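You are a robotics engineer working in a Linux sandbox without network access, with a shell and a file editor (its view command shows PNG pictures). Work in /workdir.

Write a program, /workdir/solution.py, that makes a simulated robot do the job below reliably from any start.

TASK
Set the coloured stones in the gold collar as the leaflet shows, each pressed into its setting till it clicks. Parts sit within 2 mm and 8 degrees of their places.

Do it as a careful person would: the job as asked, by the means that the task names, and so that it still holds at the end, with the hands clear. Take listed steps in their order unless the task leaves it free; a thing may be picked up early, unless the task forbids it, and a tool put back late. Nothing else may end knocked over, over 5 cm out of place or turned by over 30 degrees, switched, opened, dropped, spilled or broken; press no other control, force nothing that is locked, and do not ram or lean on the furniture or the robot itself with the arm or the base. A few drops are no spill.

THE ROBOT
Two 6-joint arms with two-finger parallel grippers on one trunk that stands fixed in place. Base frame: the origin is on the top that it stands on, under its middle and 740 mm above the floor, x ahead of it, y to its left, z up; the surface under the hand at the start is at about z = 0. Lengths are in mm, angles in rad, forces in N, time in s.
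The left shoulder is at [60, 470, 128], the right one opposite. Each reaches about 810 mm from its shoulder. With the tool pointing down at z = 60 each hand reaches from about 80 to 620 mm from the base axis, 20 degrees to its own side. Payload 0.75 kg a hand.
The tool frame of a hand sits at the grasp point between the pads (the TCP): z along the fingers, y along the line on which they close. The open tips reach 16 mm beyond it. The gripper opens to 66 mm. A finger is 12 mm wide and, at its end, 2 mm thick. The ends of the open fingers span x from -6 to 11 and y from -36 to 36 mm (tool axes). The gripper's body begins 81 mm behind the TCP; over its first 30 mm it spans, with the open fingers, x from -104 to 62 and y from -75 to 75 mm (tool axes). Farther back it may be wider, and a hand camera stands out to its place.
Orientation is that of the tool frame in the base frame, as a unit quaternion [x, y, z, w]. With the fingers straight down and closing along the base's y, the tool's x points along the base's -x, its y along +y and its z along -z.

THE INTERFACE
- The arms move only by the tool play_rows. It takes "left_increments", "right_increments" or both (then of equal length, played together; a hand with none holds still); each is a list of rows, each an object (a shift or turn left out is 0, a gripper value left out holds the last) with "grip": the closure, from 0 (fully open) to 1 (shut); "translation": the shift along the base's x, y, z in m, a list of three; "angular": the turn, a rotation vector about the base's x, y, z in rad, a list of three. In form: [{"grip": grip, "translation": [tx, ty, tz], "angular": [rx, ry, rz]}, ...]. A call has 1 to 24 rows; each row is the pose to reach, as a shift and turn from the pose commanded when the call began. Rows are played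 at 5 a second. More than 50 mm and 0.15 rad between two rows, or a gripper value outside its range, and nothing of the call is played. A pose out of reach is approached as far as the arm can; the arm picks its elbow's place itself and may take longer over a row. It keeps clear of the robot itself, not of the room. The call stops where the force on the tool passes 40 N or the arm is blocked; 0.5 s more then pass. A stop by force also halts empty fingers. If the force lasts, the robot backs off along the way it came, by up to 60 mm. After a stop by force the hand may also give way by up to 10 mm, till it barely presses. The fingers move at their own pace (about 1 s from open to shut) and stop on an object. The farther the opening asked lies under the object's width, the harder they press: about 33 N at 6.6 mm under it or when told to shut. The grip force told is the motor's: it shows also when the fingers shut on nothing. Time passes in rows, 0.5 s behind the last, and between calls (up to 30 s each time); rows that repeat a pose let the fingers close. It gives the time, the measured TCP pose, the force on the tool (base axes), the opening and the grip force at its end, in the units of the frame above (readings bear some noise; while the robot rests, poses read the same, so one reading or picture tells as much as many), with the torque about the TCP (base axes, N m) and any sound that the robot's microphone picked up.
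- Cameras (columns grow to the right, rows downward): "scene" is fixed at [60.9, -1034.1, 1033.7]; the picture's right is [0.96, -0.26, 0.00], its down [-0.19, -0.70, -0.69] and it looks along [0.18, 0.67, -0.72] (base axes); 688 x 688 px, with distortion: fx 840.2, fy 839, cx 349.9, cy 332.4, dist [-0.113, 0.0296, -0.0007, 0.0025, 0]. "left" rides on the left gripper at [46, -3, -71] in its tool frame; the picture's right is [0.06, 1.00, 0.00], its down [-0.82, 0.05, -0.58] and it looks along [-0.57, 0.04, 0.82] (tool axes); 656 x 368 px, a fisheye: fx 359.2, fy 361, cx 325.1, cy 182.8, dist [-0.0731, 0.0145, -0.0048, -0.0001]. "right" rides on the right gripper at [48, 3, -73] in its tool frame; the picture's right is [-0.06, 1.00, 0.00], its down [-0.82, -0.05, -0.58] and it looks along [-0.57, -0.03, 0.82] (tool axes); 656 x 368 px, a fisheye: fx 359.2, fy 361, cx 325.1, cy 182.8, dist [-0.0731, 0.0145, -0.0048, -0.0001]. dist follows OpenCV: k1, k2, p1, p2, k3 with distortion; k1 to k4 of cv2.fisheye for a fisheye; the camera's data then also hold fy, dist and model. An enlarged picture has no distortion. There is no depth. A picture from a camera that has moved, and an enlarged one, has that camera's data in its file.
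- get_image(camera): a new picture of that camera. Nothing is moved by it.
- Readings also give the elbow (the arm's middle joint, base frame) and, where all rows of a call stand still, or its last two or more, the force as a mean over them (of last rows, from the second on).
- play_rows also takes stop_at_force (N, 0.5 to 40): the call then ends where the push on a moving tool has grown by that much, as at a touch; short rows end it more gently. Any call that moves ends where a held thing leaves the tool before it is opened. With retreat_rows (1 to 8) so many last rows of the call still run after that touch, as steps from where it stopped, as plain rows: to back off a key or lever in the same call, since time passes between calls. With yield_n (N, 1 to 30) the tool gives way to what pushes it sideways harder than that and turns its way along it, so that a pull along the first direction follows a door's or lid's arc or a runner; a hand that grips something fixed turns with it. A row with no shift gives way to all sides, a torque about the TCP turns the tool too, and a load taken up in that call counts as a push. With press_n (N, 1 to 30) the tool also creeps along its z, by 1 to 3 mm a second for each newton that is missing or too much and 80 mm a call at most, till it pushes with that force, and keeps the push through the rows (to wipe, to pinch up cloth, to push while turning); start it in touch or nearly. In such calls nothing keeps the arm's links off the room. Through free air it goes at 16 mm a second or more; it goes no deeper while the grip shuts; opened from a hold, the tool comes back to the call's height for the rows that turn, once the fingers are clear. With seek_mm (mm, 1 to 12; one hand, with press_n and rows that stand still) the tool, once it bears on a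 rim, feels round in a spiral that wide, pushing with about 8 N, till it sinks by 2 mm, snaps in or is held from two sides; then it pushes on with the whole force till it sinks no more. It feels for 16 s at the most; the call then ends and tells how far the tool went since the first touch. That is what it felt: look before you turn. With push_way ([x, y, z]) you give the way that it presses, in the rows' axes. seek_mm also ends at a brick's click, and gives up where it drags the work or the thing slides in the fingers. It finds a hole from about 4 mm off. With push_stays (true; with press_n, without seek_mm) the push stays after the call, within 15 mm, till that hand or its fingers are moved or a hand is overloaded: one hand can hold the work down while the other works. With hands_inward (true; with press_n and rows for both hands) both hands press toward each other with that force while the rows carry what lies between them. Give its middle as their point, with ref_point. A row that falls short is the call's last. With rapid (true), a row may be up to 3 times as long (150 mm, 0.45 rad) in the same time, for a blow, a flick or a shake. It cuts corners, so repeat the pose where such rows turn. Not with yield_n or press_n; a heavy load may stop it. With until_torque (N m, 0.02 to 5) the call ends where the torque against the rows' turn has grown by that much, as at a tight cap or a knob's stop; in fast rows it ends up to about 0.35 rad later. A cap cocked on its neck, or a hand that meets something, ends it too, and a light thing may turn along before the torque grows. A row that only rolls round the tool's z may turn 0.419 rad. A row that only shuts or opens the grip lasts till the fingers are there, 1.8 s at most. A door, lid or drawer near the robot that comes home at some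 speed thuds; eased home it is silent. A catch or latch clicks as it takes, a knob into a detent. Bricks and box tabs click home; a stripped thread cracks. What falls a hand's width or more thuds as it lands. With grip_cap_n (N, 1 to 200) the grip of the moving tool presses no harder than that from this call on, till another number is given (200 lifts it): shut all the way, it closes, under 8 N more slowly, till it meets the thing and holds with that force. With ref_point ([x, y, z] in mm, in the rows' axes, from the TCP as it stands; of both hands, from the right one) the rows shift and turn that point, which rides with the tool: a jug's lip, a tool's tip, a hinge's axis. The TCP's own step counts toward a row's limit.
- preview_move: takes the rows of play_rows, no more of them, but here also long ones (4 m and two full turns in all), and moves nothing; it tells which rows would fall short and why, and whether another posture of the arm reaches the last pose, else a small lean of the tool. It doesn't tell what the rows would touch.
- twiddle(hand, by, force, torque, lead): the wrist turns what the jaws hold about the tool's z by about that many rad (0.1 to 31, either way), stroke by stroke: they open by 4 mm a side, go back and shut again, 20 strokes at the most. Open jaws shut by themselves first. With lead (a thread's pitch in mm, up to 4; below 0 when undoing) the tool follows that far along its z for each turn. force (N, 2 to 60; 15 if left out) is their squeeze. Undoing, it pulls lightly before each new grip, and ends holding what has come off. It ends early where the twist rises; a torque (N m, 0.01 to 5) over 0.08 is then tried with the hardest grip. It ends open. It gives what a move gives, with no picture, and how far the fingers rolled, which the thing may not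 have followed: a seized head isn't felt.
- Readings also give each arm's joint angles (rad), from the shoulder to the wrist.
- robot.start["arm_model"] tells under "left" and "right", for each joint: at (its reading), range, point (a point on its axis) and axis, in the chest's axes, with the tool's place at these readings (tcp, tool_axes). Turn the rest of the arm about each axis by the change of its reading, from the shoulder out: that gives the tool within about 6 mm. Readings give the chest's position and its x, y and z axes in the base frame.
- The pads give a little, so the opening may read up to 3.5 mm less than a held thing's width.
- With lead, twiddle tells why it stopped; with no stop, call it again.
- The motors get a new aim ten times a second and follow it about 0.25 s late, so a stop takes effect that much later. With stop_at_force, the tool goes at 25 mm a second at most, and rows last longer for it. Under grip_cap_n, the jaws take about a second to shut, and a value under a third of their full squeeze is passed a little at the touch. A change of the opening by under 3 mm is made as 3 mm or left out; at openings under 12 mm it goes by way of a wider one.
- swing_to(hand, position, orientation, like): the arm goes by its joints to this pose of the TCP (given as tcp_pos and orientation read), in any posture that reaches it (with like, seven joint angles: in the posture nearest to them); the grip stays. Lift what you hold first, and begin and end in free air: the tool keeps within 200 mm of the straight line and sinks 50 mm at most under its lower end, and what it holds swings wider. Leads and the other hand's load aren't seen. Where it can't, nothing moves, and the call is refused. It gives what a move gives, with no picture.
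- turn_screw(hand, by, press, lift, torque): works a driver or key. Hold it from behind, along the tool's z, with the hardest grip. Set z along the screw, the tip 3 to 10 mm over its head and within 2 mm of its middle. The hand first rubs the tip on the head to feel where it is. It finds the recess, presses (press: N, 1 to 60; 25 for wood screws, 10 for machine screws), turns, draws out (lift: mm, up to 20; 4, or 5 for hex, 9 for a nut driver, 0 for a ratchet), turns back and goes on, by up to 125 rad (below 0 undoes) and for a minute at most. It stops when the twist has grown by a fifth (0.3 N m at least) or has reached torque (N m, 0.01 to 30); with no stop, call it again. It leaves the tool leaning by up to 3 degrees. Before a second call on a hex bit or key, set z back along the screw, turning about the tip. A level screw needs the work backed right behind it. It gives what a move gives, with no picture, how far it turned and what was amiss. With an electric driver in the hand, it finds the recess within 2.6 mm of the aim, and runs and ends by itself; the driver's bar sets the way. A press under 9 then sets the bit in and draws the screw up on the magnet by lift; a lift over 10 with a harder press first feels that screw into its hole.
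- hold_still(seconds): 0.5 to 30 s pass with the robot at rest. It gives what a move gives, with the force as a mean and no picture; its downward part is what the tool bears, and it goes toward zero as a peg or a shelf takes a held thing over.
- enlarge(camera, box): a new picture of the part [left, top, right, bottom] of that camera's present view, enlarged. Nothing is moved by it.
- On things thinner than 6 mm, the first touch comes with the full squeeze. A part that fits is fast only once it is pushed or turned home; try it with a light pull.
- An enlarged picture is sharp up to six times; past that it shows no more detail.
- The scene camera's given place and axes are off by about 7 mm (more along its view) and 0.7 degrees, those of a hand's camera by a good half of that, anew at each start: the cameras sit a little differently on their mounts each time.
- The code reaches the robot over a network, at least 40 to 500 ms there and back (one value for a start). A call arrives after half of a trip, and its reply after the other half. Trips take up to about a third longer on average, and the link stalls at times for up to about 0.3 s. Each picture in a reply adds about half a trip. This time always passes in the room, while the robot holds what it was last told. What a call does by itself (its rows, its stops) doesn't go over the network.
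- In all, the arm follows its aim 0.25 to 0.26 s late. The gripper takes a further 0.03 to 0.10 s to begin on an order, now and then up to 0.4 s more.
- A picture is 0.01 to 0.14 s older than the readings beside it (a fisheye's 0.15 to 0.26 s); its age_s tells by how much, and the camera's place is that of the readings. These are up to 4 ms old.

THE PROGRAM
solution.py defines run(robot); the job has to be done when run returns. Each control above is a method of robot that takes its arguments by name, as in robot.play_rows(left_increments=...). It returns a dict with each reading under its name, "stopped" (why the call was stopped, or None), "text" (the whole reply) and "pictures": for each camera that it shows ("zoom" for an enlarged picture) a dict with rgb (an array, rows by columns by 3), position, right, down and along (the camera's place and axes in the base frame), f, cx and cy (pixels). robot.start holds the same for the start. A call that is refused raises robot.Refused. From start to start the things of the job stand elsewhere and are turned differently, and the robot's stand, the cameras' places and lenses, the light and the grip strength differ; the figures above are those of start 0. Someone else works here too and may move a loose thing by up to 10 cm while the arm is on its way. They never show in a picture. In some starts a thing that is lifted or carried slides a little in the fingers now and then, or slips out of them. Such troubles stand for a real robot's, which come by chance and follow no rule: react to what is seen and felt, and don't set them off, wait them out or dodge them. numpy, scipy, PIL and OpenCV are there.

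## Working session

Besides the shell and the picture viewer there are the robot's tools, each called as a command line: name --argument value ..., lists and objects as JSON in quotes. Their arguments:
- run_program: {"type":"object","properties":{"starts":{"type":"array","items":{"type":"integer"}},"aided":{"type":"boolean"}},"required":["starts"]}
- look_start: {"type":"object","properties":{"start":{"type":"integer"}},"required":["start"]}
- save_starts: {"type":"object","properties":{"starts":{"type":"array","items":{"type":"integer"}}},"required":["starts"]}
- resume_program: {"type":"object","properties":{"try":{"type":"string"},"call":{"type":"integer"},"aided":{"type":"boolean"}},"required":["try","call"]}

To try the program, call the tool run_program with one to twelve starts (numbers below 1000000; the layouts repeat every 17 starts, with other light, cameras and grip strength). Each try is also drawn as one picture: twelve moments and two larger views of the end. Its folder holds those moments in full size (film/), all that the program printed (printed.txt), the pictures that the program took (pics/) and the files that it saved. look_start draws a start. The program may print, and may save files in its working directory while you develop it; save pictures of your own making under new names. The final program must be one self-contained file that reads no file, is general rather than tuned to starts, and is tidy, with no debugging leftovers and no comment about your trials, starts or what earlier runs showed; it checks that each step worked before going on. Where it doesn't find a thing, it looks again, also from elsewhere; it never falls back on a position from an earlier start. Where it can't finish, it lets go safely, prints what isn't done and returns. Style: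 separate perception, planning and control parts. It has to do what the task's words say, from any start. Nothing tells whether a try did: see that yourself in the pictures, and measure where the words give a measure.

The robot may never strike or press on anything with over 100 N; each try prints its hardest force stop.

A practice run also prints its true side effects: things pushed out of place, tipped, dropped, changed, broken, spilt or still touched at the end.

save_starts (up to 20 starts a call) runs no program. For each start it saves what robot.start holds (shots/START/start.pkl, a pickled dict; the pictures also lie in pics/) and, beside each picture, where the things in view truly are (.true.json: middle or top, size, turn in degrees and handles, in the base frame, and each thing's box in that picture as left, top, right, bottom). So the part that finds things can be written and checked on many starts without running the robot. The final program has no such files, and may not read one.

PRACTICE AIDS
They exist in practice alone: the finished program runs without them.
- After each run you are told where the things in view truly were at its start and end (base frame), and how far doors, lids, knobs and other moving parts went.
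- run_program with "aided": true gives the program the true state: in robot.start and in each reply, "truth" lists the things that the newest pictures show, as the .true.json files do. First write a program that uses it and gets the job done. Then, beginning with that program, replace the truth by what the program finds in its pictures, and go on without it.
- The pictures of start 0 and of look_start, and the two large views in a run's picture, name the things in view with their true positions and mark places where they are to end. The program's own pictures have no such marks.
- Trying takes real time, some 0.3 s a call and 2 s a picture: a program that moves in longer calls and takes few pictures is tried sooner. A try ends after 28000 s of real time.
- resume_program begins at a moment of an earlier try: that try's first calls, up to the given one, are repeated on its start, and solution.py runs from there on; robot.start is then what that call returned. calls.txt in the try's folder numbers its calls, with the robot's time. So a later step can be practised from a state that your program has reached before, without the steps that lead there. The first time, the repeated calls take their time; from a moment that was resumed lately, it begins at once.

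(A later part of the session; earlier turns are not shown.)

```bash
cd /workdir; sed -n 420,500p src/c_perception.py; cat src/d_planning.py
```

```text
    peaks = smooth(light, 0.3 * per_mm) - smooth(light, per_mm)
    rings = [scale * stone.shape.outline(48) for scale in np.linspace(0.05, 0.6, 12)]
    height = STONE_HEIGHT - 1 if stone.upright else 0
    return ring_values(view, peaks, stone.frame, rings, height, hidden).max(initial=0) > 0.06


def blends_in(view, frame, shape, hidden):
    """Whether what shows where a stone would stand has the same tone as the ground round it."""
    tones = (view.rgb + 10) / (view.rgb + 10).sum(axis=2, keepdims=True)
    rings = [scale * shape.outline(24) for scale in (0.2, 0.4, 0.6)]
    inside = ring_values(view, tones, frame, rings, STONE_HEIGHT / 2, hidden)
    outside = ring_values(view, tones, frame, [shape.outline(48, 5)], 0, hidden)
    return (min(len(inside), len(outside)) >= 10
            and np.linalg.norm(np.median(inside, axis=0) - np.median(outside, axis=0)) < 0.06)


def colour_within(view, frame, shape, hidden):
    """The colour inside a stone's outline, told from the part that glare has washed out least."""
    outline = silhouette(view, inverse(view.camera) @ frame, shape)[1]
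    middle = outline.mean(axis=0)
    pixels = np.vstack([middle + scale * (outline - middle) for scale in (0.3, 0.5, 0.65, 0.8, 0.88)])
    pixels = open_pixels(view, pixels, hidden)
    if not len(pixels):
        return None
    hue, saturation, _ = hue_saturation_value(view.rgb)[:, pixels[:, 1], pixels[:, 0]]
    if np.percentile(saturation, 80) < 0.22:
        return "white"
    deepest = hue[saturation >= max(np.percentile(saturation, 60), 0.45)]
    votes = {colour: has_hue(deepest, colour).sum() for colour in HUES}
    return next((colour for colour, count in votes.items() if count > 0.2 * len(pixels)), None)


def looks_empty(view, seat, shape, hidden):
    """Whether bare gold shows in a setting."""
    return colour_within(view, seat, shape, hidden) == "yellow" and blends_in(view, seat, shape, hidden)


def match_stone(view, colour, place, hidden, way, least):
    """The stone of this colour that shows at place, lying this way, or None."""
    tilt, give, handicap = way
    tint, ray = tint_image(view, colour), place - view.camera[:3, 3]
    doubt = 0.04 * np.linalg.norm(ray)
    spread = [doubt, doubt, doubt, give, give, 0.4]
    fits = []
    for above, search in ((0, 2.5), (-2, 1.2), (0.5, 1.2), (3, 1.2)):
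        middle = place + ray * above / ray[2] - [0, 0, above]
        fits += [(fit_stone(view, tint, shape, lying_frame(middle, yaw, tilt), spread, search, hidden), shape)
                 for name, shape, _, _ in LEAFLET if name == colour
                 for yaw in np.arange(0, 6 if 0 < tilt < np.pi else shape.symmetry + 0.01, 0.53)]
        fit, shape = max(fits, key=lambda pair: pair[0].matched - pair[0].misfit)
        if fit.share > 0.9:
            break
    if fit.share < least or fit.matched < 48 * least or colour_within(view, fit.frame, shape, hidden) != colour:
        return None
    return Stone(colour, shape, fit.frame, fit.misfit + handicap)


def recognise(view, colour, place, hidden, ways, least):
    """The stone of this colour at place, lying in one of these ways; None if under least of its outline fits."""
    def doubt(stone):
        return stone.misfit + 0.1 * (abs(stone.frame[2, 2]) > 0.5 and glints(view, stone, hidden) != stone.upright)

    stones = [stone for way in ways if (stone := match_stone(view, colour, place, hidden, way, least))]
    stone = min(stones, key=doubt, default=None)
    if stone is None or (stone.upright and spotted(view, stone, hidden)):
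        return None
    return stone


def obstacles_around(view, stone, hidden):
    """Points near a stone where something stands out from the floor."""
    own = hidden.copy()
    cover_stones(own, view, [stone])
    top, points = view.from_above(stone.place, 30, stone.place[2], 1.0)
    pixels = view.pixels(points)
    usable = view.shows(pixels) & (sample(own, pixels) == 0)
    floor = np.median(top[usable], axis=0)
    stands_out = ((top > 1.5 * floor + 12) | (top < 0.55 * floor - 30)).any(axis=2) & usable
    return points[cv2.morphologyEx(stands_out.astype(np.uint8), cv2.MORPH_OPEN, np.ones((2, 2))) > 0]
# ---------------------------------------------------------------------------
# Planning
# ---------------------------------------------------------------------------

GRIP_HEIGHT = 5.0
CARRY_HEIGHT = COLLAR_TOP + STONE_HEIGHT + 9
PASSING_LEAN = 0.2
LEANS = (-0.6, 0.75)
HAND_CORNERS = np.array([[-113.0, -75.0], [80.0, 75.0]])
HAND_HEIGHT = 97.0
MAST_RADIUS = 45.0
NUDGES = ((0, 0), (0, 0), (0, 0), (0.7, 0), (-0.7, 0), (0, 0.7), (0, -0.7))


@dataclass
class Grasp:
    """Where the grip frame goes, the stone's frame in it, and how wide the fingers open."""
    grip: np.ndarray
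    hold: np.ndarray
    opening: float


def crowding(collar, grip):
    """How far the hand's body would reach toward the robot's mast or the leaflet behind the board."""
    body = grip @ pose([0, 0, -HAND_HEIGHT])
    mast = transform(inverse(body), [0, 0, body[2, 3]])[:2]
    gap = np.linalg.norm(mast - np.clip(mast, *HAND_CORNERS))
    corners = [[x, y, 0] for x in HAND_CORNERS[:, 0] for y in HAND_CORNERS[:, 1]]
    behind = (transform(inverse(collar) @ body, corners) @ [1, 0, -0.2]).max() - BOARD_CORNERS[1, 0]
    return max(MAST_RADIUS + 25 - gap, 0) + max(behind - 50, 0)


def cheapest(arm, collar, options):
    """Of (cost, grip frame) options the reachable frame with the least cost and crowding, or None."""
    ranked = sorted(options, key=lambda option: option[0] + crowding(collar, option[1]))
    return next((grip for _, grip in ranked if arm.reaches(grip)), None)


def plan_parking(arm):
    return down_pose([arm.shoulder[0] + 240, arm.shoulder[1], 190], 0.0)


def plan_lookout(arm):
    """A grip frame from which the hand's camera looks across the middle of the bench."""
    return down_pose([arm.shoulder[0] + 220, 0.55 * arm.shoulder[1], 230], -np.sign(arm.shoulder[1]) * np.pi / 2)


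def plan_view(arm, collar, target, height, yaw):
    """A grip frame this far above target from which the camera sees it, best along yaw."""
    options = []
    for turn in np.radians(np.arange(-180, 180, 15)):
        for slant in np.radians([16, 24, 32, 40, 47, 53]):
            place = target[:2] + (40 - (height + 89) * np.tan(slant)) * heading(yaw + turn)
            if distance(place, arm.shoulder) < arm.REACH:
                cost = 30 * abs(turn) + 150 * abs(slant - 0.55)
                options.append((cost, down_pose([*place, target[2] + height], yaw + turn)))
    return cheapest(arm, collar, options)


def plain_grips(stone, best_yaw, lean):
    """Grip frames all round a stone, with their costs: those along its own axes are best."""
    any_yaw = stone.upright and not stone.shape.symmetry
    first = best_yaw if any_yaw else np.arctan2(stone.frame[1, 0], stone.frame[0, 0])
    depth = pose([0, 0, STONE_HEIGHT / 2 - GRIP_HEIGHT])
    return [(0 if any_yaw or step % 6 == 0 else 60, down_pose(stone.place, first + step * np.pi / 12, lean) @ depth)
            for step in range(24)]


def righting_grips(stone):
    """Leaning grip frames, with their costs, on a fallen stone: leaning the other way turns its dome upward."""
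    across = np.cross(stone.frame[:3, 0], [0, 0, 1])
    to_dome = np.arctan2(*np.copysign(1, across @ stone.frame[:3, 2]) * across[1::-1])
    options = []
    for yaw, most in zip((to_dome, to_dome + np.pi), LEANS):
        for lean, cost in ((most, -150), (most / 2, -100)):
            place = [*(stone.place[:2] + 3 * lean * heading(yaw)), stone.bottom + GRIP_HEIGHT + 5 * abs(lean)]
            options.append((cost, down_pose(place, yaw, lean)))
    return options


def plan_grasp(arm, collar, stone, obstacles, blocked, best_yaw, lean):
    """A grasp clear of obstacles and unlike the blocked grips; by the stone's narrow sides where the arm can."""
    def room(grip):
        local = transform(inverse(level_pose(stone.place, yaw_of(grip))), obstacles)
        return np.abs(local[np.abs(local[:, 0]) < 8, 1]).min(initial=40) - stone.width(grip) / 2

    def drawbacks(grip):
        wide = max(stone.width(grip) - 2 * stone.shape.half_width, 0)
        tight = 6 * max(11 - room(grip), 0) + 20 * max(4 - room(grip), 0)
        tried = sum(distance(other[:3, 3], stone.place) < 8 and abs(wrap(yaw_of(other) - yaw_of(grip), np.pi)) < 0.4
                    for other in blocked)
        return tight + 6 * wide + 150 * tried + 4 * abs(wrap(yaw_of(grip) - best_yaw))

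    options = plain_grips(stone, best_yaw, lean)
    if not stone.upright and floor_height(collar, stone.place) == BOARD_TOP:
        options += righting_grips(stone)
    grip = cheapest(arm, collar, [(cost + drawbacks(grip), grip) for cost, grip in options])
    if grip is None:
        raise Setback(f"the {stone} is out of the {arm.side} arm's reach")
    hold = inverse(grip) @ stone.frame_like(grip @ pose(axes=DOWN))
    return Grasp(grip, hold, stone.width(grip) + np.clip(2 * (room(grip) - 4), 6, 11))


def plan_rest(arm, collar, taken):
    """A frame for the held stone, as upright as the hand can lean, on a board's corner that both arms reach.

    A stone that stays on its side is laid with its dome toward the shoulder, whence it can be righted.
    """
    side, held = -np.sign(collar[1, 3]), arm.load.frame
    lean = np.clip(np.arctan2(-held[0, 2], -held[2, 2]), *LEANS)
    options = []
    for rank, (x, y) in enumerate(((-112, 102), (-124, 76), (-86, 110))):
        spot = transform(collar, [x, side * y, BOARD_TOP - COLLAR_TOP])
        gap = min([distance(place, spot) for place in taken], default=100)
        for turn in np.radians(np.arange(-180, 180, 20)):
            grip = down_pose((0, 0, 0), yaw_of(arm.grip) + turn, lean)
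            lying = arm.load.at(grip @ held)
            grip = pose(spot - [*lying.place[:2], lying.bottom]) @ grip
            stretch = distance(backed(grip, 180)[:3, 3], arm.shoulder) - (arm.REACH - 50)
            facing = 0 if lying.upright else lying.frame[:2, 2] @ unit(arm.shoulder[:2] - spot[:2])
            options.append((20 * rank + 10 * max(32 - gap, 0) + 4 * abs(turn) + max(stretch, 0) - 40 * facing, grip))
    grip = cheapest(arm, collar, options)
    if grip is None:
        raise Setback(f"the {arm.side} arm reaches no free place on the board")
    return grip @ held


def search_places(collar):
    """Where to look for stones: beside the board, then all over the bench."""
    beside = [(-60, -260), (-60, 260)]
    elsewhere = [(x, y) for y in (-240, 240, -70, 70, -390, 390) for x in (-140, 50)]
    return [transform(collar, [x, y, TRAY_FLOOR - COLLAR_TOP]) for x, y in beside + elsewhere]
```

```bash
cd /workdir; cat src/0_head.py src/e_arm.py src/f_motion.py
```

```text
"""Set the coloured stones in the gold collar, in the leaflet's order."""

from contextlib import contextmanager
from copy import copy
from dataclasses import dataclass
from functools import cached_property

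import cv2
import numpy as np
from scipy.ndimage import map_coordinates
from scipy.optimize import least_squares
from scipy.spatial.transform import Rotation
# ---------------------------------------------------------------------------
# Control
# ---------------------------------------------------------------------------

TURN_WEIGHT = np.r_[1, 1, 1, 200, 200, 200]


class Setback(Exception):
    """A step did not work out."""


@contextmanager
def reported(step):
    """Print why a step did not work out, be it a setback or a fit that broke down, and go on."""
    try:
        yield
    except (Setback, ValueError, cv2.error) as reason:
        print(f"{step}: {reason}")


class Kinematics:
    """An arm's chain of joints, from the robot's model of it."""

    def __init__(self, start, side):
        model = start["arm_model"][side]
        self.used = [i for i, axis in enumerate(model["axis"]) if np.linalg.norm(axis) > 0.5]
        chest = pose(start["chest position"], orthonormal(np.array(start["chest axes"]).T))
        self.home = np.array(model["at"], float)[self.used]
        self.limits = np.array(model["range"], float)[self.used]
        self.points = transform(chest, np.array(model["point"])[self.used])
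        self.axes = unit(np.array(model["axis"], float)[self.used]) @ chest[:3, :3].T
        self.tool = chest @ pose(model["tcp"], orthonormal(np.array(model["tool_axes"]).T))

    def forward(self, joints, offset=np.eye(4)):
        """The frame that lies at offset from the tool, and its Jacobian."""
        moved, axes, points = np.eye(4), [], []
        for axis, point, turn in zip(self.axes, self.points, joints - self.home):
            axes.append(moved[:3, :3] @ axis)
            points.append(transform(moved, point))
            turned = rotation(axis * turn)
            moved = moved @ pose(point - turned @ point, turned)
        frame = moved @ self.tool @ offset
        axes = np.array(axes)
        return frame, np.vstack([np.cross(axes, frame[:3, 3] - points).T, axes.T])


def damped_inverse(jacobian, damping):
    """Gives the joints' steps for a step of the tool; they stay small even with the arm stretched."""
    weighted = TURN_WEIGHT[:, None] * jacobian
    return np.linalg.solve(weighted.T @ weighted + damping ** 2 * np.eye(6), weighted.T) * TURN_WEIGHT


def solve_joints(forward, goal, joints):
    """Joint angles near joints for which forward gives goal, and the distance that remains."""
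    for _ in range(60):
        frame, jacobian = forward(joints)
        error = difference(goal, frame)
        if np.abs(TURN_WEIGHT * error).max() < 0.005:
            break
        step = damped_inverse(jacobian, 2) @ error
        joints = joints + step * 0.3 / max(np.abs(step).max(), 0.3)
    return joints, float(np.linalg.norm(TURN_WEIGHT * error))


class Calibration:
    """How an arm's true grip frame and camera follow from its joint readings.

    The errors are: the joints' zeros (6), the arm's place (3), the camera's turn (3) and shift
    (3) on the hand, and the sag of shoulder and elbow per 100 mm of lever (2).
    """

    SPREAD = np.r_[0.02, 0.02, 0.02, 0.04, 0.04, 0.05, 20, 20, 12, [0.008] * 3, [5] * 3, 0.002, 0.002]

    def __init__(self, kinematics, given_camera):
        self.kinematics = kinematics
        self.mount = inverse(kinematics.tool) @ given_camera
        self.grip_in_camera = inverse(self.mount) @ pose(TIP_IN_TOOL)
        self.errors = np.zeros(len(self.SPREAD))
        self.sightings = []

    def joints_of(self, given_camera, near):
        return solve_joints(lambda q: self.kinematics.forward(q, self.mount), given_camera, near)[0]

    def forward(self, joints, offset, errors=None):
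        """The true frame that lies at offset from the camera, and its Jacobian."""
        errors = self.errors if errors is None else errors
        levers = self.kinematics.forward(joints)[1][2, 1:3]
        joints = joints + errors[:6] + np.r_[0, -levers / 100 * errors[15:], 0, 0, 0]
        mount = self.mount @ step_pose(np.r_[errors[12:15], errors[9:12]])
        frame, jacobian = self.kinematics.forward(joints, mount @ offset)
        return pose(errors[6:9]) @ frame, jacobian

    def camera(self, joints):
        return self.forward(joints, np.eye(4))[0]

    def add(self, joints, point, seen):
        """Take in that the frame at offset point from the camera truly lay at seen."""
        self.sightings.append((joints, point, seen))
        noise = np.r_[0.6, 0.6, 0.6, 0.004, 0.004, 0.004]

        def residuals(errors):
            misses = [difference(seen, self.forward(joints, point, errors)[0]) / noise
                      for joints, point, seen in self.sightings]
            return np.concatenate(misses + [errors / self.SPREAD])

        self.errors = least_squares(residuals, self.errors, x_scale=self.SPREAD, loss="soft_l1",
                                    f_scale=3, max_nfev=12).x


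class Lag:
    """How far an arm's soft joints come to rest from their aims, learnt from every move.

    Its terms are: a shift of the commanded pose (3) and, for each joint, an offset, the sag per
    100 mm of lever, the play that friction gives it, and the play's growth per 100 mm of lever.
    """

    GUESS = np.r_[np.zeros(9), 0, 5, 4, 0, 0, 0, 2, 13, 10, 5, 5.5, 2, 0, 1.6, 0, 0, 0, 0] / 1000
    SPREAD = np.r_[10, 10, 20, np.r_[[8] * 6, 0, 3, 3, 0, 0, 0, 2, 5, 4, 2, 2, 2, 0, 1, 0, 0, 0, 0] / 1000]
    DRIFT = np.r_[0.3, 0.3, 0.3, [0.001] * 6, np.zeros(18)]

    def __init__(self, kinematics, joints):
        self.kinematics = kinematics
        self.values, self.covariance = self.GUESS, np.diag(self.SPREAD ** 2)
        self.learn(joints, joints, np.zeros(6), np.ones(6, bool), 0.01)

    def terms(self, joints, directions):
        jacobian = self.kinematics.forward(joints)[1]
        levers = -jacobian[2] / 100
        return np.hstack([damped_inverse(jacobian, 8)[:, :3], np.eye(6), np.diag(levers),
                          -np.diag(directions), -np.diag(directions * levers)])

    def aim(self, joints, directions=np.zeros(6)):
        """The aim that brings joints here when they move in these directions; 0 is amid the play."""
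        return joints - self.terms(joints, directions) @ self.values

    def learn(self, aim, joints, directions, moved, noise=0.003):
        terms = self.terms(joints, directions)[moved]
        surprise = (joints - aim)[moved] - terms @ self.values
        covariance = self.covariance + np.diag(self.DRIFT ** 2)
        expected = terms @ covariance @ terms.T + noise ** 2 * np.eye(len(terms))
        gain = covariance @ terms.T @ np.linalg.inv(expected)
        most = 3 * np.sqrt(np.diag(expected))
        self.values = self.values + gain @ np.clip(surprise, -most, most)
        kept = np.eye(len(covariance)) - gain @ terms
        self.covariance = kept @ covariance @ kept.T + noise ** 2 * gain @ gain.T

    def doubt_command(self):
        """After a call that ended early, the commanded pose is known only roughly."""
        self.covariance = self.covariance + np.diag(np.r_[[15.0 ** 2] * 3, [0.005 ** 2] * 6, np.zeros(18)])
SHOULDER = np.eye(6)[1]


class Arm:
    """One arm with its camera, steered joint by joint and by where its grip frame truly is."""

    STIFFNESS = np.array([45, 330, 280, 10, 40, 10]) * 1e3
    SHAKE = (0.02, -0.016, 0.012, -0.009, 0.006, -0.004, 0.0)
    FULL_OPENING = 66.0
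    REACH = 585.0

    def __init__(self, robot, side):
        self.robot, self.side = robot, side
        self.lens = View(robot.start["pictures"][side])
        self.kinematics = Kinematics(robot.start, side)
        self.calibration = Calibration(self.kinematics, self.lens.given)
        self.load, self.clicked = None, False
        self.read(robot.start)
        self.aim, self.lag = self.joints, Lag(self.kinematics, self.joints)

    def read(self, reply):
        def reading(name):
            return np.array(reply[f"{self.side}_{name}"], float)

        tool = pose(reading("tcp_pos"), Rotation.from_quat(reading("orientation")).as_matrix())
        near = reading("joint angles")[self.kinematics.used]
        self.joints = solve_joints(self.kinematics.forward, tool, near)[0]
        self.opening, self.push = float(reading("opening")), float(reading("contact_force")[2])
        self.clicked |= any(word in str(reply.get("heard")) for word in ("snap", "click"))

    def forward(self, joints, offset=np.eye(4)):
        """The true frame that lies at offset from the grip frame, and its Jacobian."""
        return self.calibration.forward(joints, self.calibration.grip_in_camera @ offset)

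    @property
    def shoulder(self):
        return self.kinematics.points[1] + self.calibration.errors[6:9]

    @property
    def grip(self):
        return self.forward(self.joints)[0]

    @property
    def held(self):
        """The load, with its frame in the base frame."""
        return self.load.at(self.grip @ self.load.frame)

    def posture(self, goal):
        """Joint angles that put the grip frame at goal, or None where it is out of reach."""
        bearing = np.arctan2(*(goal[:3, 3] - self.shoulder)[1::-1])
        base, roll = np.sign(self.kinematics.axes[[0, 5], 2]) * [bearing, wrap(yaw_of(goal) - bearing)]
        guess = np.array([base, 0.2, 1.7, 0, 1.2, roll])
        joints, miss = solve_joints(self.forward, goal, guess)
        low, high = self.kinematics.limits.T
        return joints if miss < 0.5 and (low + 0.08 < joints).all() and (joints < high - 0.08).all() else None

    def reaches(self, goal):
        """Whether the grip frame gets to goal from above without the arm meeting the robot's body."""
        above, below = self.posture(raised(goal, 40)), self.posture(raised(goal, -8))
        if above is None or below is None or self.posture(backed(goal, 40)) is None:
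            return False
        path = [*np.linspace(self.joints, above, 14)[1:], below]
        reply = self.robot.preview_move(**self.rows([self.lag.aim(joints) for joints in path]))
        return "fall short" not in reply["text"]

    def hidden(self, view):
        return finger_mask(view, self.grip, self.opening)

    def look(self, points=None):
        """A picture from the hand's camera: the whole view, or enlarged round these points."""
        if points is None:
            picture = self.robot.get_image(camera=self.side)["pictures"][self.side]
        else:
            self.lens.camera = self.calibration.camera(self.joints)
            box = self.lens.box_around(points)
            picture = self.robot.enlarge(camera=self.side, box=box)["pictures"]["zoom"]
        view = View(picture)
        self.joints = self.calibration.joints_of(view.given, self.joints)
        view.camera = self.calibration.camera(self.joints)
        return view

    def rows(self, aims, opening=None):
        """The joints' aims as the rows of a call."""
        origin = self.kinematics.forward(self.aim)[0]
        steps = [difference(self.kinematics.forward(aim)[0], origin) for aim in aims]
        rows = [{"translation": (step[:3] / 1000).tolist(), "angular": step[3:].tolist()} for step in steps]
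        if opening is not None:
            rows[0]["grip"] = float(np.clip(1 - opening / self.FULL_OPENING, 0, 1))
        return {f"{self.side}_increments": rows}

    def play(self, aims, opening=None):
        for first in range(0, len(aims), 24):
            chunk = aims[first:first + 24]
            try:
                reply = self.robot.play_rows(**self.rows(chunk, opening))
            except self.robot.Refused as refusal:
                raise Setback(f"the {self.side} arm's move was refused: {refusal}") from refusal
            self.read(reply)
            self.aim = chunk[-1]
            if reply["stopped"] or "out of reach" in reply["text"]:
                self.aim = self.lag.aim(self.joints)
                self.lag.doubt_command()
                raise Setback(f"the {self.side} arm was stopped: {reply['stopped'] or 'out of reach'}")

    def move(self, goal, opening=None, stride=30.0):
        """Take the grip frame to goal, its height changing evenly on the way."""
        end = self.posture(goal)
        if end is None:
            raise Setback(f"a place is out of the {self.side} arm's reach")
        start, height = self.joints, self.grip[2, 3]
        tools = [self.kinematics.forward(joints)[0] for joints in np.linspace(start, end, 9)]
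        steps = np.array([difference(*pair) for pair in zip(tools[1:], tools)])
        count = int(8 * max(np.linalg.norm(steps[:, :3], axis=1).max() / stride,
                            np.linalg.norm(steps[:, 3:], axis=1).max() / 0.115)) + 1
        path = [start]
        for share in np.arange(1, count + 1) / count:
            joints = start + share * (end - start)
            frame = self.forward(joints)[0]
            frame[2, 3] = height + share * (goal[2, 3] - height)
            path.append(solve_joints(self.forward, frame, joints)[0])
        directions = np.clip(np.diff(path, axis=0) / 0.001, -1, 1)
        aims = [self.lag.aim(*pair) for pair in zip(path[1:], directions)]
        self.play([self.lag.aim(start, directions[0]), *aims, aims[-1], self.lag.aim(end)], opening)
        moved = (np.abs(directions[-1]) == 1) & ((self.joints - start) * directions[-1] > 0.005)
        self.lag.learn(aims[-1], self.joints, directions[-1], moved)

    def set_opening(self, opening):
        self.play([self.aim] * 3, opening)

    def rise(self, height):
        """Go up till the grip frame is at least this high: straight up, as far as the arm reaches."""
        grip = self.grip
        if grip[2, 3] < height - 3:
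            inward = unit(self.shoulder[:2] - grip[:2, 3])
            goals = [pose([*(inward * pull), height - grip[2, 3]]) @ grip for pull in (0, 8, 20, 40)]
            self.move(next((goal for goal in goals if self.posture(goal) is not None), goals[0]))

    def approach(self, goal, height, offset=np.eye(4), tolerance=0.8):
        """Take the frame at offset to this height, from where the shoulder alone lowers it to goal."""
        joints = self.posture(goal @ inverse(offset))
        if joints is None:
            raise Setback(f"a place is out of the {self.side} arm's reach")
        self.move(self.forward(joints + height * SHOULDER / self.forward(joints)[1][2, 1])[0])
        self.line_up(goal[:3, 3], offset, tolerance)

    def line_up(self, target, offset, tolerance):
        """Trim the wrist till the shoulder alone would lower the frame at offset onto target.

        A fading shake leaves a joint in the middle of its play, where it then stays.
        """
        bias = np.zeros(6)
        for _ in range(12):
            frame, jacobian = self.forward(self.joints, offset)
            way = jacobian[:3, 1] / jacobian[2, 1]
            miss = target - frame[:3, 3] - way * (target[2] - frame[2, 3])
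            if np.linalg.norm(miss) < tolerance:
                return
            change = np.r_[0, 0, 0, np.linalg.solve(jacobian[:2, 3:5], miss[:2]), 0]
            trimmed = np.abs(change) > 0.001
            end = self.joints + change
            aim = np.where(trimmed, self.lag.aim(end) - bias, self.aim)
            self.play([aim + trimmed * swing for swing in self.SHAKE])
            bias += 0.6 * trimmed * (self.joints - end)

    def lower(self, depth):
        """Let the shoulder alone lower the hand by depth, or till it rests on something; below 0 lifts it."""
        per_mm = SHOULDER / -self.forward(self.joints)[1][2, 1]
        aim = np.where(SHOULDER, self.lag.aim(self.joints, np.sign(depth) * SHOULDER), self.aim)
        self.play([aim + per_mm * depth * share for share in (0.1, 0.4, 0.7, 1, 1)])

    def press(self, most):
        """Press straight down ever harder, till a click is heard or the force is most; then ease off."""
        resting = self.aim
        per_newton = -self.forward(self.joints)[1][2] / self.STIFFNESS
        for force in np.arange(5, most + 1, 4):
            if self.clicked or self.push > most - 4:
                break
            self.play([resting + force * per_newton] * 2)
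        self.play([resting])

    def holds(self):
        """Whether the shut fingers stand as far apart as their load is wide."""
        return self.load is not None and -4.5 < self.opening - self.load.width() < 1.5
```

```bash
cd /workdir; cat src/g_job.py
```

```text
class Jeweller:
    """Does the job. The arm nearer to the collar sets the stones; the other one passes some to it."""

    def __init__(self, robot):
        self.robot = robot
        self.arms = [Arm(robot, "left"), Arm(robot, "right")]
        self.settings = [Setting(colour, shape, radius, np.radians(angle))
                         for colour, shape, radius, angles in LEAFLET for angle in angles]
        self.stones, self.last_seen, self.places, self.blocked, self.fallen = [], [], [], [], set()
        self.collar = self.setter = self.working = None

    def work(self):
        for arm in sorted(self.arms, key=lambda arm: abs(arm.grip[1, 3])):
            with reported("making room"):
                arm.move(plan_parking(arm), Arm.FULL_OPENING)
        self.locate_collar()
        for setting in self.settings:
            for _ in range(8):
                with reported(setting):
                    self.fill(setting)
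                    break
                self.recover()

    def fill(self, setting):
        if not setting.filled:
            stone = self.find(setting.kind)
            arm, yaw = self.arm_for(stone.place), yaw_of(self.collar @ setting.local)
            for _ in range(5):
                self.pick(arm, stone, yaw)
                if arm is self.setter and np.allclose(arm.load.frame[:3, :3], DOWN, atol=0.1):
                    break
                stone, arm = self.put_down(arm), self.setter
            else:
                raise Setback("the stone could not be taken upright")
            self.insert(setting)
        if not setting.clicked:
            self.press_home(setting)
        print(f"{setting}: clicked")

    # --- Sharing the bench ---

    def arm_for(self, place):
        if distance(place, self.setter.shoulder) < Arm.REACH - 25:
            return self.setter
        return min(self.arms, key=lambda arm: distance(place, arm.shoulder))

    def use(self, arm):
        """Park the other arm and make this one ready."""
        if self.working not in (None, arm):
            self.park()
        self.working = arm
        if not arm.calibration.sightings:
            self.calibrate(arm)

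    def park(self):
        self.working.rise(CARRY_HEIGHT + 25)
        self.working.move(plan_parking(self.working), Arm.FULL_OPENING)
        self.working = None

    def recover(self):
        """Bring the working hand back to a known state: empty and above the work."""
        arm = self.working
        if arm is None:
            return
        with reported("putting the stone down"):
            if arm.holds():
                self.put_down(arm)
        if arm.load:
            self.fallen.add(arm.load.colour)
            self.last_seen, opening, arm.load = [arm.grip[:3, 3]], arm.load.width() + 7, None
            with reported("letting go"):
                arm.set_opening(opening)
        with reported("lifting the hand"):
            arm.rise(CARRY_HEIGHT + 15)

    # --- Finding the collar ---

    def bench_views(self):
        """Views of the bench: the scene camera's, each hand's, and the scene camera's again."""
        for arm in (None, *self.arms, None):
            if arm is None:
                yield View(self.robot.get_image(camera="scene")["pictures"]["scene"])
            else:
                arm.move(plan_lookout(arm))
                view = arm.look()
                arm.move(plan_parking(arm))
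                yield view

    def locate_collar(self):
        for view in self.bench_views():
            rough, score = find_collar(view, (300, 0), 330, np.radians(np.arange(-180, 180, 6)))
            if score > 0.45:
                yaws = yaw_of(rough) + np.radians(np.arange(-5, 6))
                self.collar = find_collar(view, rough[:2, 3], 10, yaws)[0]
                self.setter = min(self.arms, key=lambda arm: distance(rough[:3, 3], arm.shoulder))
                self.places = search_places(self.collar)
                return
        raise Setback("the collar is not in view")

    def sight_collar(self, arm, view, start, spread, widths, pivot):
        """The collar's frame as this view shows it, or None."""
        hidden = arm.hidden(view)
        cover_stones(hidden, view, self.seated() + ([arm.held] if arm.load else []))
        empty = [setting for setting in self.settings if not setting.filled]
        fit = fit_collar(view, start, spread, widths, hidden, empty, pivot)
        return fit.frame if fit.share >= 0.5 and fit.matched >= 50 else None

    def sight_setting(self, setting, learn=True):
        """A setting's frame as the setter's camera shows it now; its calibration may learn from that."""
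        arm, view, seat = self.setter, self.setter.look(), self.collar @ setting.local
        collar = self.sight_collar(arm, view, self.collar, [2, 2, 2, 0.01, 0.01, 0.01], (12, 8, 4, 3, 2),
                                   setting.local[:3, 3])
        if collar is None:
            return seat
        seen = inverse(view.camera) @ collar @ setting.local
        if learn:
            arm.calibration.add(arm.joints, seen, seat)
        return arm.calibration.camera(arm.joints) @ seen

    def calibrate(self, arm):
        """Learn where the arm's fingers and camera truly are by looking at the collar from several sides."""
        bib, yaw = transform(self.collar, BIB_MIDDLE), yaw_of(self.collar)
        ahead = yaw if arm is self.setter else np.arctan2(*(bib - arm.shoulder)[1::-1])
        brightest = 0
        for height, turn in ((120, 0), (90, 1), (90, -1), (70, 0.5), (140, -0.5), (100, 1.5), (100, -1.5)):
            grip = plan_view(arm, self.collar, bib, height, ahead + turn)
            if grip is None or len(arm.calibration.sightings) >= 3:
                continue
            arm.move(grip, Arm.FULL_OPENING)
            view = arm.look()
            fingers = copy(view)
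            fingers.rgb = brightest = np.maximum(brightest, view.rgb)
            fit = fit_fingers(fingers, arm.grip, arm.opening)
            if fit.share > 0.7:
                arm.calibration.grip_in_camera = inverse(view.camera) @ fit.frame
            rough, _ = find_collar(view, self.collar[:2, 3], 56, yaw + np.radians(np.arange(-10, 11, 2)), 0.8)
            for start in (rough, self.collar):
                spread, widths = [10, 10, 10, 0.06, 0.06, 0.06], (20, 14, 8, 4, 3, 2)
                collar = self.sight_collar(arm, view, start, spread, widths, BIB_MIDDLE)
                if collar is not None:
                    arm.calibration.add(arm.joints, inverse(view.camera) @ collar @ pose(BIB_MIDDLE),
                                        self.collar @ pose(BIB_MIDDLE))
                    break
        if not arm.calibration.sightings:
            raise Setback(f"the {arm.side} camera does not make out the collar")

    # --- Finding stones ---

    def find(self, kind):
        """A loose stone of this kind, searching the bench if none is known."""
        while self.last_seen:
            self.survey(self.last_seen.pop())
        for _ in range(len(self.places)):
            if any(stone.kind == kind for stone in self.stones):
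                break
            self.places.append(self.places.pop(0))
            self.survey(self.places[-1])
        if not any(stone.kind == kind for stone in self.stones):
            self.fallen.add(kind[0])
            raise Setback("no such stone was found")
        return min((stone for stone in self.stones if stone.kind == kind),
                   key=lambda stone: distance(stone.place, transform(self.collar, BIB_MIDDLE)))

    def seated(self):
        return [Stone(setting.colour, setting.shape, self.collar @ setting.local)
                for setting in self.settings if setting.filled]

    def is_loose(self, place):
        return all(distance(place, stone.place) > 10 for stone in self.seated())

    def loose_patches(self, view, middle, radius):
        """The patches near middle that are not stones in their settings."""
        return [(colour, place) for colour, place in stone_patches(view, self.collar, middle, radius + 15)
                if distance(place, middle) < radius and self.is_loose(place)]

    def identify(self, view, hidden, colour, place, least):
        """The loose stone at a patch, or None. One that fell may lie any way, and shows poorly against gold."""
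        floor, fell = floor_height(self.collar, place), colour in self.fallen
        if fell and floor >= BOARD_TOP and not blends_in(view, lying_frame(place, 0, 0), ROUND, hidden):
            least = 0.33
        elif floor == COLLAR_TOP:
            return None
        stone = recognise(view, colour, place, hidden, ANY_WAY if fell else STANDING, least)
        return stone if stone and self.is_loose(stone.place) else None

    def note(self, stone):
        self.stones = [known for known in self.stones if distance(known.place, stone.place) > 12] + [stone]

    def survey(self, middle):
        """Look over the bench round middle and note the stones there."""
        arm = min(self.arms, key=lambda arm: distance(middle, arm.shoulder))
        self.use(arm)
        grip = plan_view(arm, self.collar, middle, 180, yaw_of(self.collar))
        if grip is None:
            return
        arm.rise(CARRY_HEIGHT + 15)
        arm.move(grip, Arm.FULL_OPENING)
        places = [place for _, place in self.loose_patches(arm.look(), middle, 170)]
        while places:
            group = [place for place in places if distance(place, places[0]) < 130]
            places = [place for place in places if distance(place, places[0]) >= 130]
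            view = arm.look(np.vstack([around(place, 22) for place in group]))
            hidden = arm.hidden(view)
            for colour, place in self.loose_patches(view, middle, 170):
                stone = self.identify(view, hidden, colour, place, 0.65)
                if stone:
                    self.note(stone)

    def sight_stone(self, arm, stone, radius):
        """The stone as the hand's camera shows it now, and points on the obstacles round it."""
        view = arm.look(around(stone.place, radius))
        hidden = arm.hidden(view)
        places = [place for colour, place in self.loose_patches(view, stone.place, radius) if colour == stone.colour]
        for place in sorted(places, key=lambda place: distance(place, stone.place)):
            seen = self.identify(view, hidden, stone.colour, place, 0.45)
            if seen and seen.kind == stone.kind:
                if floor_height(self.collar, seen.place) < COLLAR_TOP:
                    return seen, obstacles_around(view, seen, hidden)
                neighbours = [transform(other.frame, other.shape.body) for other in self.seated()]
                return seen, np.reshape(neighbours, (-1, 3))
        raise Setback("the stone is not where it was")

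    # --- Handling stones ---

    def pick(self, arm, stone, best_yaw):
        """Take a stone, looking at it again from above and, if it stands upright, from close by."""
        self.use(arm)
        self.stones.remove(stone)
        self.last_seen = [stone.place]
        lean = 0.0 if arm is self.setter else PASSING_LEAN
        standing = stone if stone.upright else stone.at(lying_frame(stone.place, best_yaw, 0))
        grasp = plan_grasp(arm, self.collar, standing, np.zeros((0, 3)), [], best_yaw, lean)
        arm.rise(CARRY_HEIGHT + 10)
        arm.move(backed(grasp.grip, CARRY_HEIGHT + 15 - grasp.grip[2, 3]), Arm.FULL_OPENING)
        stone, obstacles = self.sight_stone(arm, stone, 50)
        grasp = plan_grasp(arm, self.collar, stone, obstacles, self.blocked, yaw_of(grasp.grip), lean)
        if np.linalg.norm(difference(grasp.grip, arm.grip)[3:]) > 0.3:
            arm.move(backed(grasp.grip, CARRY_HEIGHT + 5 - grasp.grip[2, 3]), grasp.opening)
        arm.move(backed(grasp.grip, 16), grasp.opening)
        if stone.upright:
            stone, _ = self.sight_stone(arm, stone, 24)
            if not stone.upright:
                self.note(stone)
                self.pick(arm, stone, best_yaw)
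                return
        self.take(arm, stone, grasp.hold)
        self.last_seen, self.blocked = [], []

    def take(self, arm, stone, hold):
        """From just above a stone, lower the open fingers round it and shut them."""
        frame = stone.frame_like(arm.grip @ hold)
        grip = frame @ inverse(hold)
        extra = -0.3
        for shift in (0, 0, 0, 2.5, -2.5):
            arm.approach(grip @ pose([shift, 0, 0]), 8)
            arm.lower(arm.grip[2, 3] - grip[2, 3] + extra)
            short = arm.grip[2, 3] - grip[2, 3]
            if -2.2 < short < 1.2 or short > 7:
                break
            extra += 0.6 * np.clip(short, -2, 2)
        if short > 1.5:
            self.blocked.append(grip)
            raise Setback("the fingers did not get down beside the stone")
        arm.set_opening(0)
        middle = transform(inverse(arm.grip), stone.place) * [1, 0, 1]
        pitch = rotation_vector(arm.grip[:3, :3].T @ grip[:3, :3])[1]
        held = pose(middle, rotation([0, pitch, 0]) @ hold[:3, :3]) @ pose([0, 0, -STONE_HEIGHT / 2])
        arm.load = stone.at(held)
        if not arm.holds():
            raise Setback("the fingers did not close on the stone")

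    def carry(self, arm, frame):
        """Take the held stone, just clear of everything, to above this frame."""
        arm.rise(CARRY_HEIGHT + GRIP_HEIGHT)
        arm.move(raised(frame, CARRY_HEIGHT - arm.load.at(frame).bottom) @ inverse(arm.load.frame))
        if not arm.holds():
            raise Setback("the stone slipped out of the fingers")

    def let_go(self, arm):
        """Open the fingers just clear of the held stone and lift them; gives the stone as it was left.

        A fingertip that bears on a bezel stays at the stone and bends the wrist aside. The wrist
        keeps its aim as the lift begins, so that it springs back and frees the stone.
        """
        stone, clear = arm.held, arm.grip[2, 3] + 22
        arm.set_opening(arm.load.width() + 8)
        arm.load = None
        arm.lower(-8)
        arm.rise(clear)
        return stone

    def put_down(self, arm):
        """Set the held stone down on the board, and give it as it lies there."""
        taken = [stone.place for stone in self.stones]
        for _ in range(3):
            frame = plan_rest(arm, self.collar, taken)
            self.carry(arm, frame)
            arm.move(raised(frame, 5) @ inverse(arm.load.frame))
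            arm.lower(arm.held.bottom - BOARD_TOP + 3)
            if arm.held.bottom < BOARD_TOP + 9:
                stone = self.let_go(arm)
                self.note(stone)
                return stone
            taken.append(arm.held.place)
        raise Setback("there is no free place on the board")

    def measure_load(self, arm):
        """See how the stone sits between the fingers."""
        view = arm.look(around(arm.held.place, 19))
        frame = fit_held_stone(view, arm.held, arm.hidden(view))
        if frame is None:
            raise Setback("the stone does not sit well in the fingers")
        arm.load.frame = inverse(arm.grip) @ frame

    def insert(self, setting):
        """Lower the held stone into its setting and let go of it."""
        arm, seat = self.setter, self.collar @ setting.local
        arm.clicked = False
        for _ in range(2):
            self.carry(arm, seat @ pose([setting.radius - 38, 0, 0]))
            self.measure_load(arm)
            self.carry(arm, seat)
            aim = pose([*NUDGES[setting.misses % len(NUDGES)], BEZEL_HEIGHT])
            arm.approach(self.sight_setting(setting) @ aim, 3.5, arm.load.frame)
            rim = self.sight_setting(setting) @ aim
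            arm.line_up(rim[:3, 3], arm.load.frame, 0.35)
            arm.lower(arm.held.frame[2, 3] - rim[2, 3] + 6)
            grip = inverse(self.sight_setting(setting, learn=False)) @ arm.grip
            foot = (grip @ arm.load.frame)[:3, 3]
            if foot[2] > BEZEL_HEIGHT + 4:
                self.put_down(arm)
                self.lift_out(setting)
                raise Setback("a stone already lay in the setting")
            sunk = foot[2] < BEZEL_HEIGHT - 1.7 or grip[2, 3] < BEZEL_HEIGHT + 1.4
            if arm.clicked or (sunk and np.hypot(*foot[:2]) < 1.2):
                setting.filled, setting.clicked = True, arm.clicked
                self.let_go(arm)
                return
            setting.misses += 1
            print(f"{setting}: the stone met the bezel's rim")
        self.last_seen = [seat[:3, 3]]
        raise Setback("the stone does not go into its setting")

    def go_over(self, setting, opening):
        """Bring the setter's empty fingers over a setting, and give the setting's frame."""
        arm, seat = self.setter, self.collar @ setting.local
        self.use(arm)
        if distance(arm.grip[:3, 3], seat[:3, 3]) > 10:
            arm.rise(CARRY_HEIGHT + 10)
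            arm.move(down_pose(transform(seat, [0, 0, 30]), yaw_of(seat)))
        arm.set_opening(opening)
        return self.sight_setting(setting)

    def press_home(self, setting):
        """Press on the stone with the shut fingers till it clicks."""
        arm = self.setter
        seat = self.go_over(setting, 0)
        top = down_pose(transform(seat, [0, 0, STONE_HEIGHT + 2]), yaw_of(seat))
        view = arm.look(around(seat[:3, 3], 25))
        if looks_empty(view, seat, setting.shape, arm.hidden(view)):
            self.reopen(setting)
            raise Setback("the setting looks empty")
        arm.clicked = False
        for _ in range(3):
            arm.approach(top, 4)
            arm.lower(arm.grip[2, 3] - top[2, 3] + 6)
            if not arm.clicked and arm.grip[2, 3] < top[2, 3] - 3.5:
                self.reopen(setting)
                raise Setback("the setting feels empty")
            with reported(setting):
                arm.press(36)
            setting.clicked = arm.clicked
            arm.rise(CARRY_HEIGHT + 10)
            if setting.clicked:
                return
        self.lift_out(setting)
        raise Setback("no click was heard")

    def reopen(self, setting):
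        """Take in that a setting is to be filled anew, and that a stone may lie loose near it."""
        setting.filled, self.last_seen = False, [(self.collar @ setting.local)[:3, 3]]
        self.fallen.add(setting.colour)

    def lift_out(self, setting):
        """Take a stone that lies loose in a setting and put it on the board."""
        seat = self.go_over(setting, 2 * setting.shape.half_width + 9)
        self.reopen(setting)
        self.take(self.setter, Stone(setting.colour, setting.shape, raised(seat, 1.5)),
                  pose([0, 0, GRIP_HEIGHT], DOWN))
        self.put_down(self.setter)

    def finish(self):
        """Let go, take the hands away and tell what is left undone."""
        self.recover()
        if self.working:
            with reported("parking"):
                self.park()
        undone = [str(setting) for setting in self.settings if not setting.clicked]
        print("Not done: " + "; ".join(undone) if undone else "All stones are set and have clicked.")


def run(robot):
    jeweller = Jeweller(robot)
    try:
        with reported("The job was given up"):
            jeweller.work()
    finally:
        jeweller.finish()
```

```bash
cd /workdir; cat dev.py; echo ------; cat off.py; echo -----; cat dev.txt | head -30; echo ----; cat blind.py; ls tmp | tail -50; ls runs | tail -40
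```

```text
import pickle,time,sys,traceback
np.set_printoptions(suppress=True,linewidth=200,precision=2)
LOG=[];MOVES=[];OUT=open('dev.txt','w');T0=time.time()
DEG=np.r_[1,1,1,57.3,57.3,57.3]
_print=print
def dev(*a): _print(*a,file=OUT,flush=True)
def print(*a):
    dev('>>',*a)
    if not str(a[0]).endswith('clicked'): _print(*a)
class Spy:
    def __init__(s,robot): s._r=robot;s.start=robot.start;s.Refused=robot.Refused;s.last=None;s.n=0
    def __getattr__(s,n):
        f=getattr(s._r,n)
        def g(**k):
            r=f(**k);s.last=r;s.n+=1
            odd=[l for l in r['text'].split('\n') if not l.startswith(('left_','right_','chest','time','truth','every row','stops so far','right joints','left joints')) and n not in('enlarge','get_image')]
            if odd: dev('   TEXT',s.n,[o[:300] for o in odd])
            return r
        return g
def wrapm(cls,name,after):
    f=getattr(cls,name)
    def g(self,*a,**k):
        r=f(self,*a,**k);after(self,r,*a,**k);return r
    setattr(cls,name,g)
def _look(self,v,points=None):
    r=self.robot.last;tag=sys._getframe(2).f_code.co_name;tag=tag if tag!='sight_setting' else ('sits' if not sys._getframe(2).f_locals['learn'] else sys._getframe(4).f_code.co_name);pic=dict(list(r['pictures'].values())[0]);pic['rgb']=cv2.imencode('.png',np.asarray(pic['rgb']))[1]
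    LOG.append(dict(tag=tag,call=self.robot.n,side=self.side,pic=pic,camera=v.camera,joints=self.joints,opening=self.opening,truth=r.get('truth'),grip=self.grip,load=copy(self.load) and (self.load.colour,self.load.shape.name,self.load.frame.copy()),collar=JOB.collar,filled=[x.filled for x in JOB.settings]))
    dev(f' [{len(LOG)-1}] call {self.robot.n} {self.side} {tag}',truth_of(self) if tag not in('survey','calibrate') else '')
wrapm(Arm,'look',_look)
def _mv(self,r,goal,*a,**k):
    d=difference(self.grip,goal);MOVES.append((self.side,self.joints,self.posture(goal),self.lag.values,d,sys._getframe(2).f_code.co_name))
    if np.linalg.norm(d[:3])>4: dev('  move off',d*DEG,sys._getframe(2).f_code.co_name)
wrapm(Arm,'move',_mv)
def truth_of(arm):
    T=[t for t in arm.robot.last.get('truth') or [] if t['name'].endswith('stone')]
    t=min(T,key=lambda t:np.linalg.norm(t['centre']-arm.grip[:3,3]),default=None)
    return t and (t['name'],t['centre'],t['yaw'],t['tilt'])
def _lower(self,r,depth):
    f=self.grip@self.load.frame if self.load else self.grip
    near=min((JOB.collar@x.local for x in JOB.settings),key=lambda s:distance(s[:3,3],f[:3,3]))
    dev('  lowered',round(depth,1),transform(inverse(near),f[:3,3]),self.push,sys._getframe(2).f_code.co_name)
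wrapm(Arm,'lower',_lower)
def _lu(self,r,target,offset,tolerance=0):
    f,j=self.forward(self.joints,offset);way=j[:3,1]/j[2,1];dev('  lined',target-f[:3,3]-way*(target[2]-f[2,3]),'call',self.robot.n)
wrapm(Arm,'line_up',_lu)
def _play(self,r,*a,**k):
    if sys._getframe(2).f_code.co_name=='press': dev('    push',round(self.push),round(self.grip[2,3],1),self.clicked)
wrapm(Arm,'play',_play)
_lg=Jeweller.let_go
def let_go(self,arm):
    g=arm.grip;so=arm.set_opening;lo=arm.lower;R=[]
    arm.set_opening=lambda o:(so(o),R.append((inverse(g)@arm.grip)[:3,3]));arm.lower=lambda d:(lo(d),R.append((inverse(g)@arm.grip)[:3,3]))
    try: return _lg(self,arm)
    finally:
        del arm.set_opening,arm.lower;dev('  LETGO',sys._getframe(1).f_code.co_name,arm.side,*R,(inverse(g)@arm.grip)[:3,3])
Jeweller.let_go=let_go
LEARN=[]
wrapm(Lag,'learn',lambda s,r,*a:LEARN.append((float(np.sign(s.kinematics.points[1][1])),)+a))
def _ss(self,r,setting,learn=True):
    if not learn: dev('  SITS',setting.shape.name,transform(inverse(r),(self.setter.grip@self.setter.load.frame)[:3,3]),'gripz',self.setter.load.frame[2,3].round(1))
wrapm(Jeweller,'sight_setting',_ss)
def wrapf(name,after):
    f=globals()[name]
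    def g(*a,**k):
        r=f(*a,**k);after(r,*a,**k);return r
    globals()[name]=g
wrapf('fit_collar',lambda r,v,st,sp,w,h,e,piv:dev('  collar',difference(r.frame@pose(piv),JOB.collar@pose(piv))*DEG,r.matched,round(r.share,2)))
wrapf('looks_empty',lambda r,*a:dev('  empty?',r))
wrapf('fit_fingers',lambda r,v,g,o:dev('  fingers',(inverse(g)@r.frame)[:3,3],round(r.share,2)))
wrapf('recognise',lambda r,v,c,p,h,f,least:dev('  rec',c,p.round(),r and (r.shape.name,r.place.round(1),round(np.degrees(np.arctan2(r.frame[1,0],r.frame[0,0]))),'tilt',round(np.degrees(np.arccos(np.clip(r.frame[2,2],-1,1)))),round(r.misfit,2))) if r or c!='white' else None)
wrapf('fit_held_stone',lambda r,v,st,h:dev('  load',r is not None and ((inverse(st.frame)@r)[:3,3],np.degrees(rotation_vector((inverse(st.frame)@r)[:3,:3])))))
wrapm(Jeweller,'take',lambda s,r,arm,*a:dev('  picked',arm.load,arm.load.frame[:3,3],arm.opening,'call',s.robot.n))
def run(robot):
    global JOB
    robot=Spy(robot);JOB=Jeweller(robot)
    try:
        try: JOB.work()
        except Setback as e: print(e)
        JOB.finish()
    finally:
        pickle.dump((LOG,MOVES),open('log.pkl','wb'));pickle.dump(LEARN,open('learn.pkl','wb'));dev('real',round(time.time()-T0),'cpu',round(time.process_time()))
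------
exec(open('/workdir/solution.py').read())
import pickle,time,glob,sys
from PIL import Image
np.set_printoptions(suppress=True,linewidth=200,precision=2)
SH={x.name:x for x in(ROUND,SQUARE,OVAL)}
def load(run): return pickle.load(open(glob.glob(f'/workdir/runs/{run}*')[0]+'/log.pkl','rb'))
def V(l):
    p=dict(l['pic']);p['rgb']=cv2.imdecode(p['rgb'],1);v=View(p);v.camera=l['camera'];return v
def hid(v,l): return finger_mask(v,l['grip'],l['opening'])
def overlay(v,frame,shape,tint=None,size=330,crop=True):
    tc=inverse(v.camera)@frame;pts,px,n=silhouette(v,tc,shape);im=v.rgb.clip(0,255).astype(np.uint8).copy()
    c=px.mean(0);r=max(np.abs(px-c).max()*1.4,20);k=size/(2*r)
    im=cv2.warpAffine(im,np.array([[k,0,size/2-k*c[0]],[0,k,size/2-k*c[1]]]),(size,size),flags=cv2.INTER_CUBIC)
    res=np.zeros(len(px))
    if tint is not None:
        fo,cl=falling_edges(tint,px,n,max(2.5,.5*v.focal[0]/tc[2,3]),.5);res=((fo-px)*n).sum(1)
    for a,b,e in zip(px,n,res):
        a=(a-c)*k+size/2;cv2.line(im,tuple(a.round().astype(int)),tuple((a+b*e*k*8).round().astype(int)),(255,255,0),1)
    return im
def save(ims,cols=4):
    ims=ims+[ims[0]*0]*(-len(ims)%cols);Image.fromarray(np.vstack([np.hstack(ims[i:i+cols]) for i in range(0,len(ims),cols)])).save('/workdir/tmp/m.png')
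def load(run): return pickle.load(open([g for g in sorted(glob.glob(f'/workdir/runs/{run}*'),key=len)][0]+'/log.pkl','rb'))
def world_shift(L):
    """estimated world minus true world, from seated stones at the end"""
    T=[t for t in L[-1]['truth'] if t['name'].endswith('stone') and t['centre'][2]==27]
    S=[Setting(c,sh,r,np.radians(a)) for c,sh,r,an in LEAFLET for a in an];d=[]
    for l in L[::-1][:30]:
      for t in l['truth']:
        if t['name'].endswith('stone') and t['centre'][2]==27:
            c=[(l['collar']@s.local)[:3,3]+[0,0,6]-t['centre'] for s in S if t['name']==f'{s.colour} {s.shape.name} stone']
            d.append(min(c,key=np.linalg.norm))
    return np.median(d,axis=0)
def _on_plane(self,pixel,height):
    ray=self.camera[:3,:3]@np.r_[(pixel-self.centre)/self.focal,1];return self.camera[:3,3]+ray*(height-self.camera[2,3])/min(ray[2],-1e-3)
View.on_plane=_on_plane
-----
>> 70
  empty? True
  empty? True
  empty? False
  empty? True
  empty? True
  empty? True
  empty? False
  empty? False
  empty? False
  empty? True
  empty? True
  empty? True
  empty? True
  empty? True
  empty? True
  empty? False
  empty? True
  empty? False
  empty? False
  empty? True
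  empty? True
  empty? True
  empty? True
  empty? True
  empty? False
>> Counter({('white', False): 24, ('white', True): 18, ('green', False): 9, ('yellow', True): 6, ('teal', False): 5, ('blue', False): 4, ('red', False): 2, ('yellow', False): 1, ('blue', True): 1})
----
# experiment: the scene camera shows nothing, only the first three stones are set
_init=View.__init__
def _blind(self,p):
    _init(self,p)
    if self.size[0]==688 and self.size[1]==688 and self.dist.any(): self.rgb[:]=90
View.__init__=_blind
wrapf('find_collar',lambda r,v,*a:dev('  find',r[0][:3,3],np.degrees(yaw_of(r[0])),r[1]))
wrapm(Jeweller,'locate_collar',lambda s,r:setattr(s,'settings',s.settings))
_fill=Jeweller.fill
def fill(self,setting):
    if self.settings.index(setting) in(0,2): _fill(self,setting)
Jeweller.fill=fill
prof.pkl
r0.py
r1.py
r2.py
res0.pkl
s2.py
stone.py
t1.py
t10.py
t11.py
t12.py
t13.py
t14.py
t15.py
t16.py
t17.py
t18.py
t19.py
t2.py
t20.py
t21.py
t22.py
t23.py
t24.py
t25.py
t26.py
t27.py
t28.py
t3.py
t30.py
t31.py
t32.py
t33.py
t34.py
t34b.py
t35.py
t36.py
t4.py
t40.py
t41.py
t42.py
t43.py
t44.py
t45.py
t5.py
t6.py
t7.py
t8.py
t9.py
truth17.pkl
024_start4
025_start11
025_start4
026_start11
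026_start4
027_start325
027_start547
027_start658
027_start9
028_start10
028_start325
028_start547
028_start6
028_start658
028_start9
029_start10
029_start12
029_start325
029_start547
030_start1
030_start12
031_start1000
031_start1001
031_start1002
031_start1003
031_start1004
031_start1005
031_start1006
031_start1007
031_start1008
031_start1009
033_start1004
034_start1004
035_start1004
036_start2001
036_start2005
037_start2001
037_start2005
038_start2001
038_start2005
```

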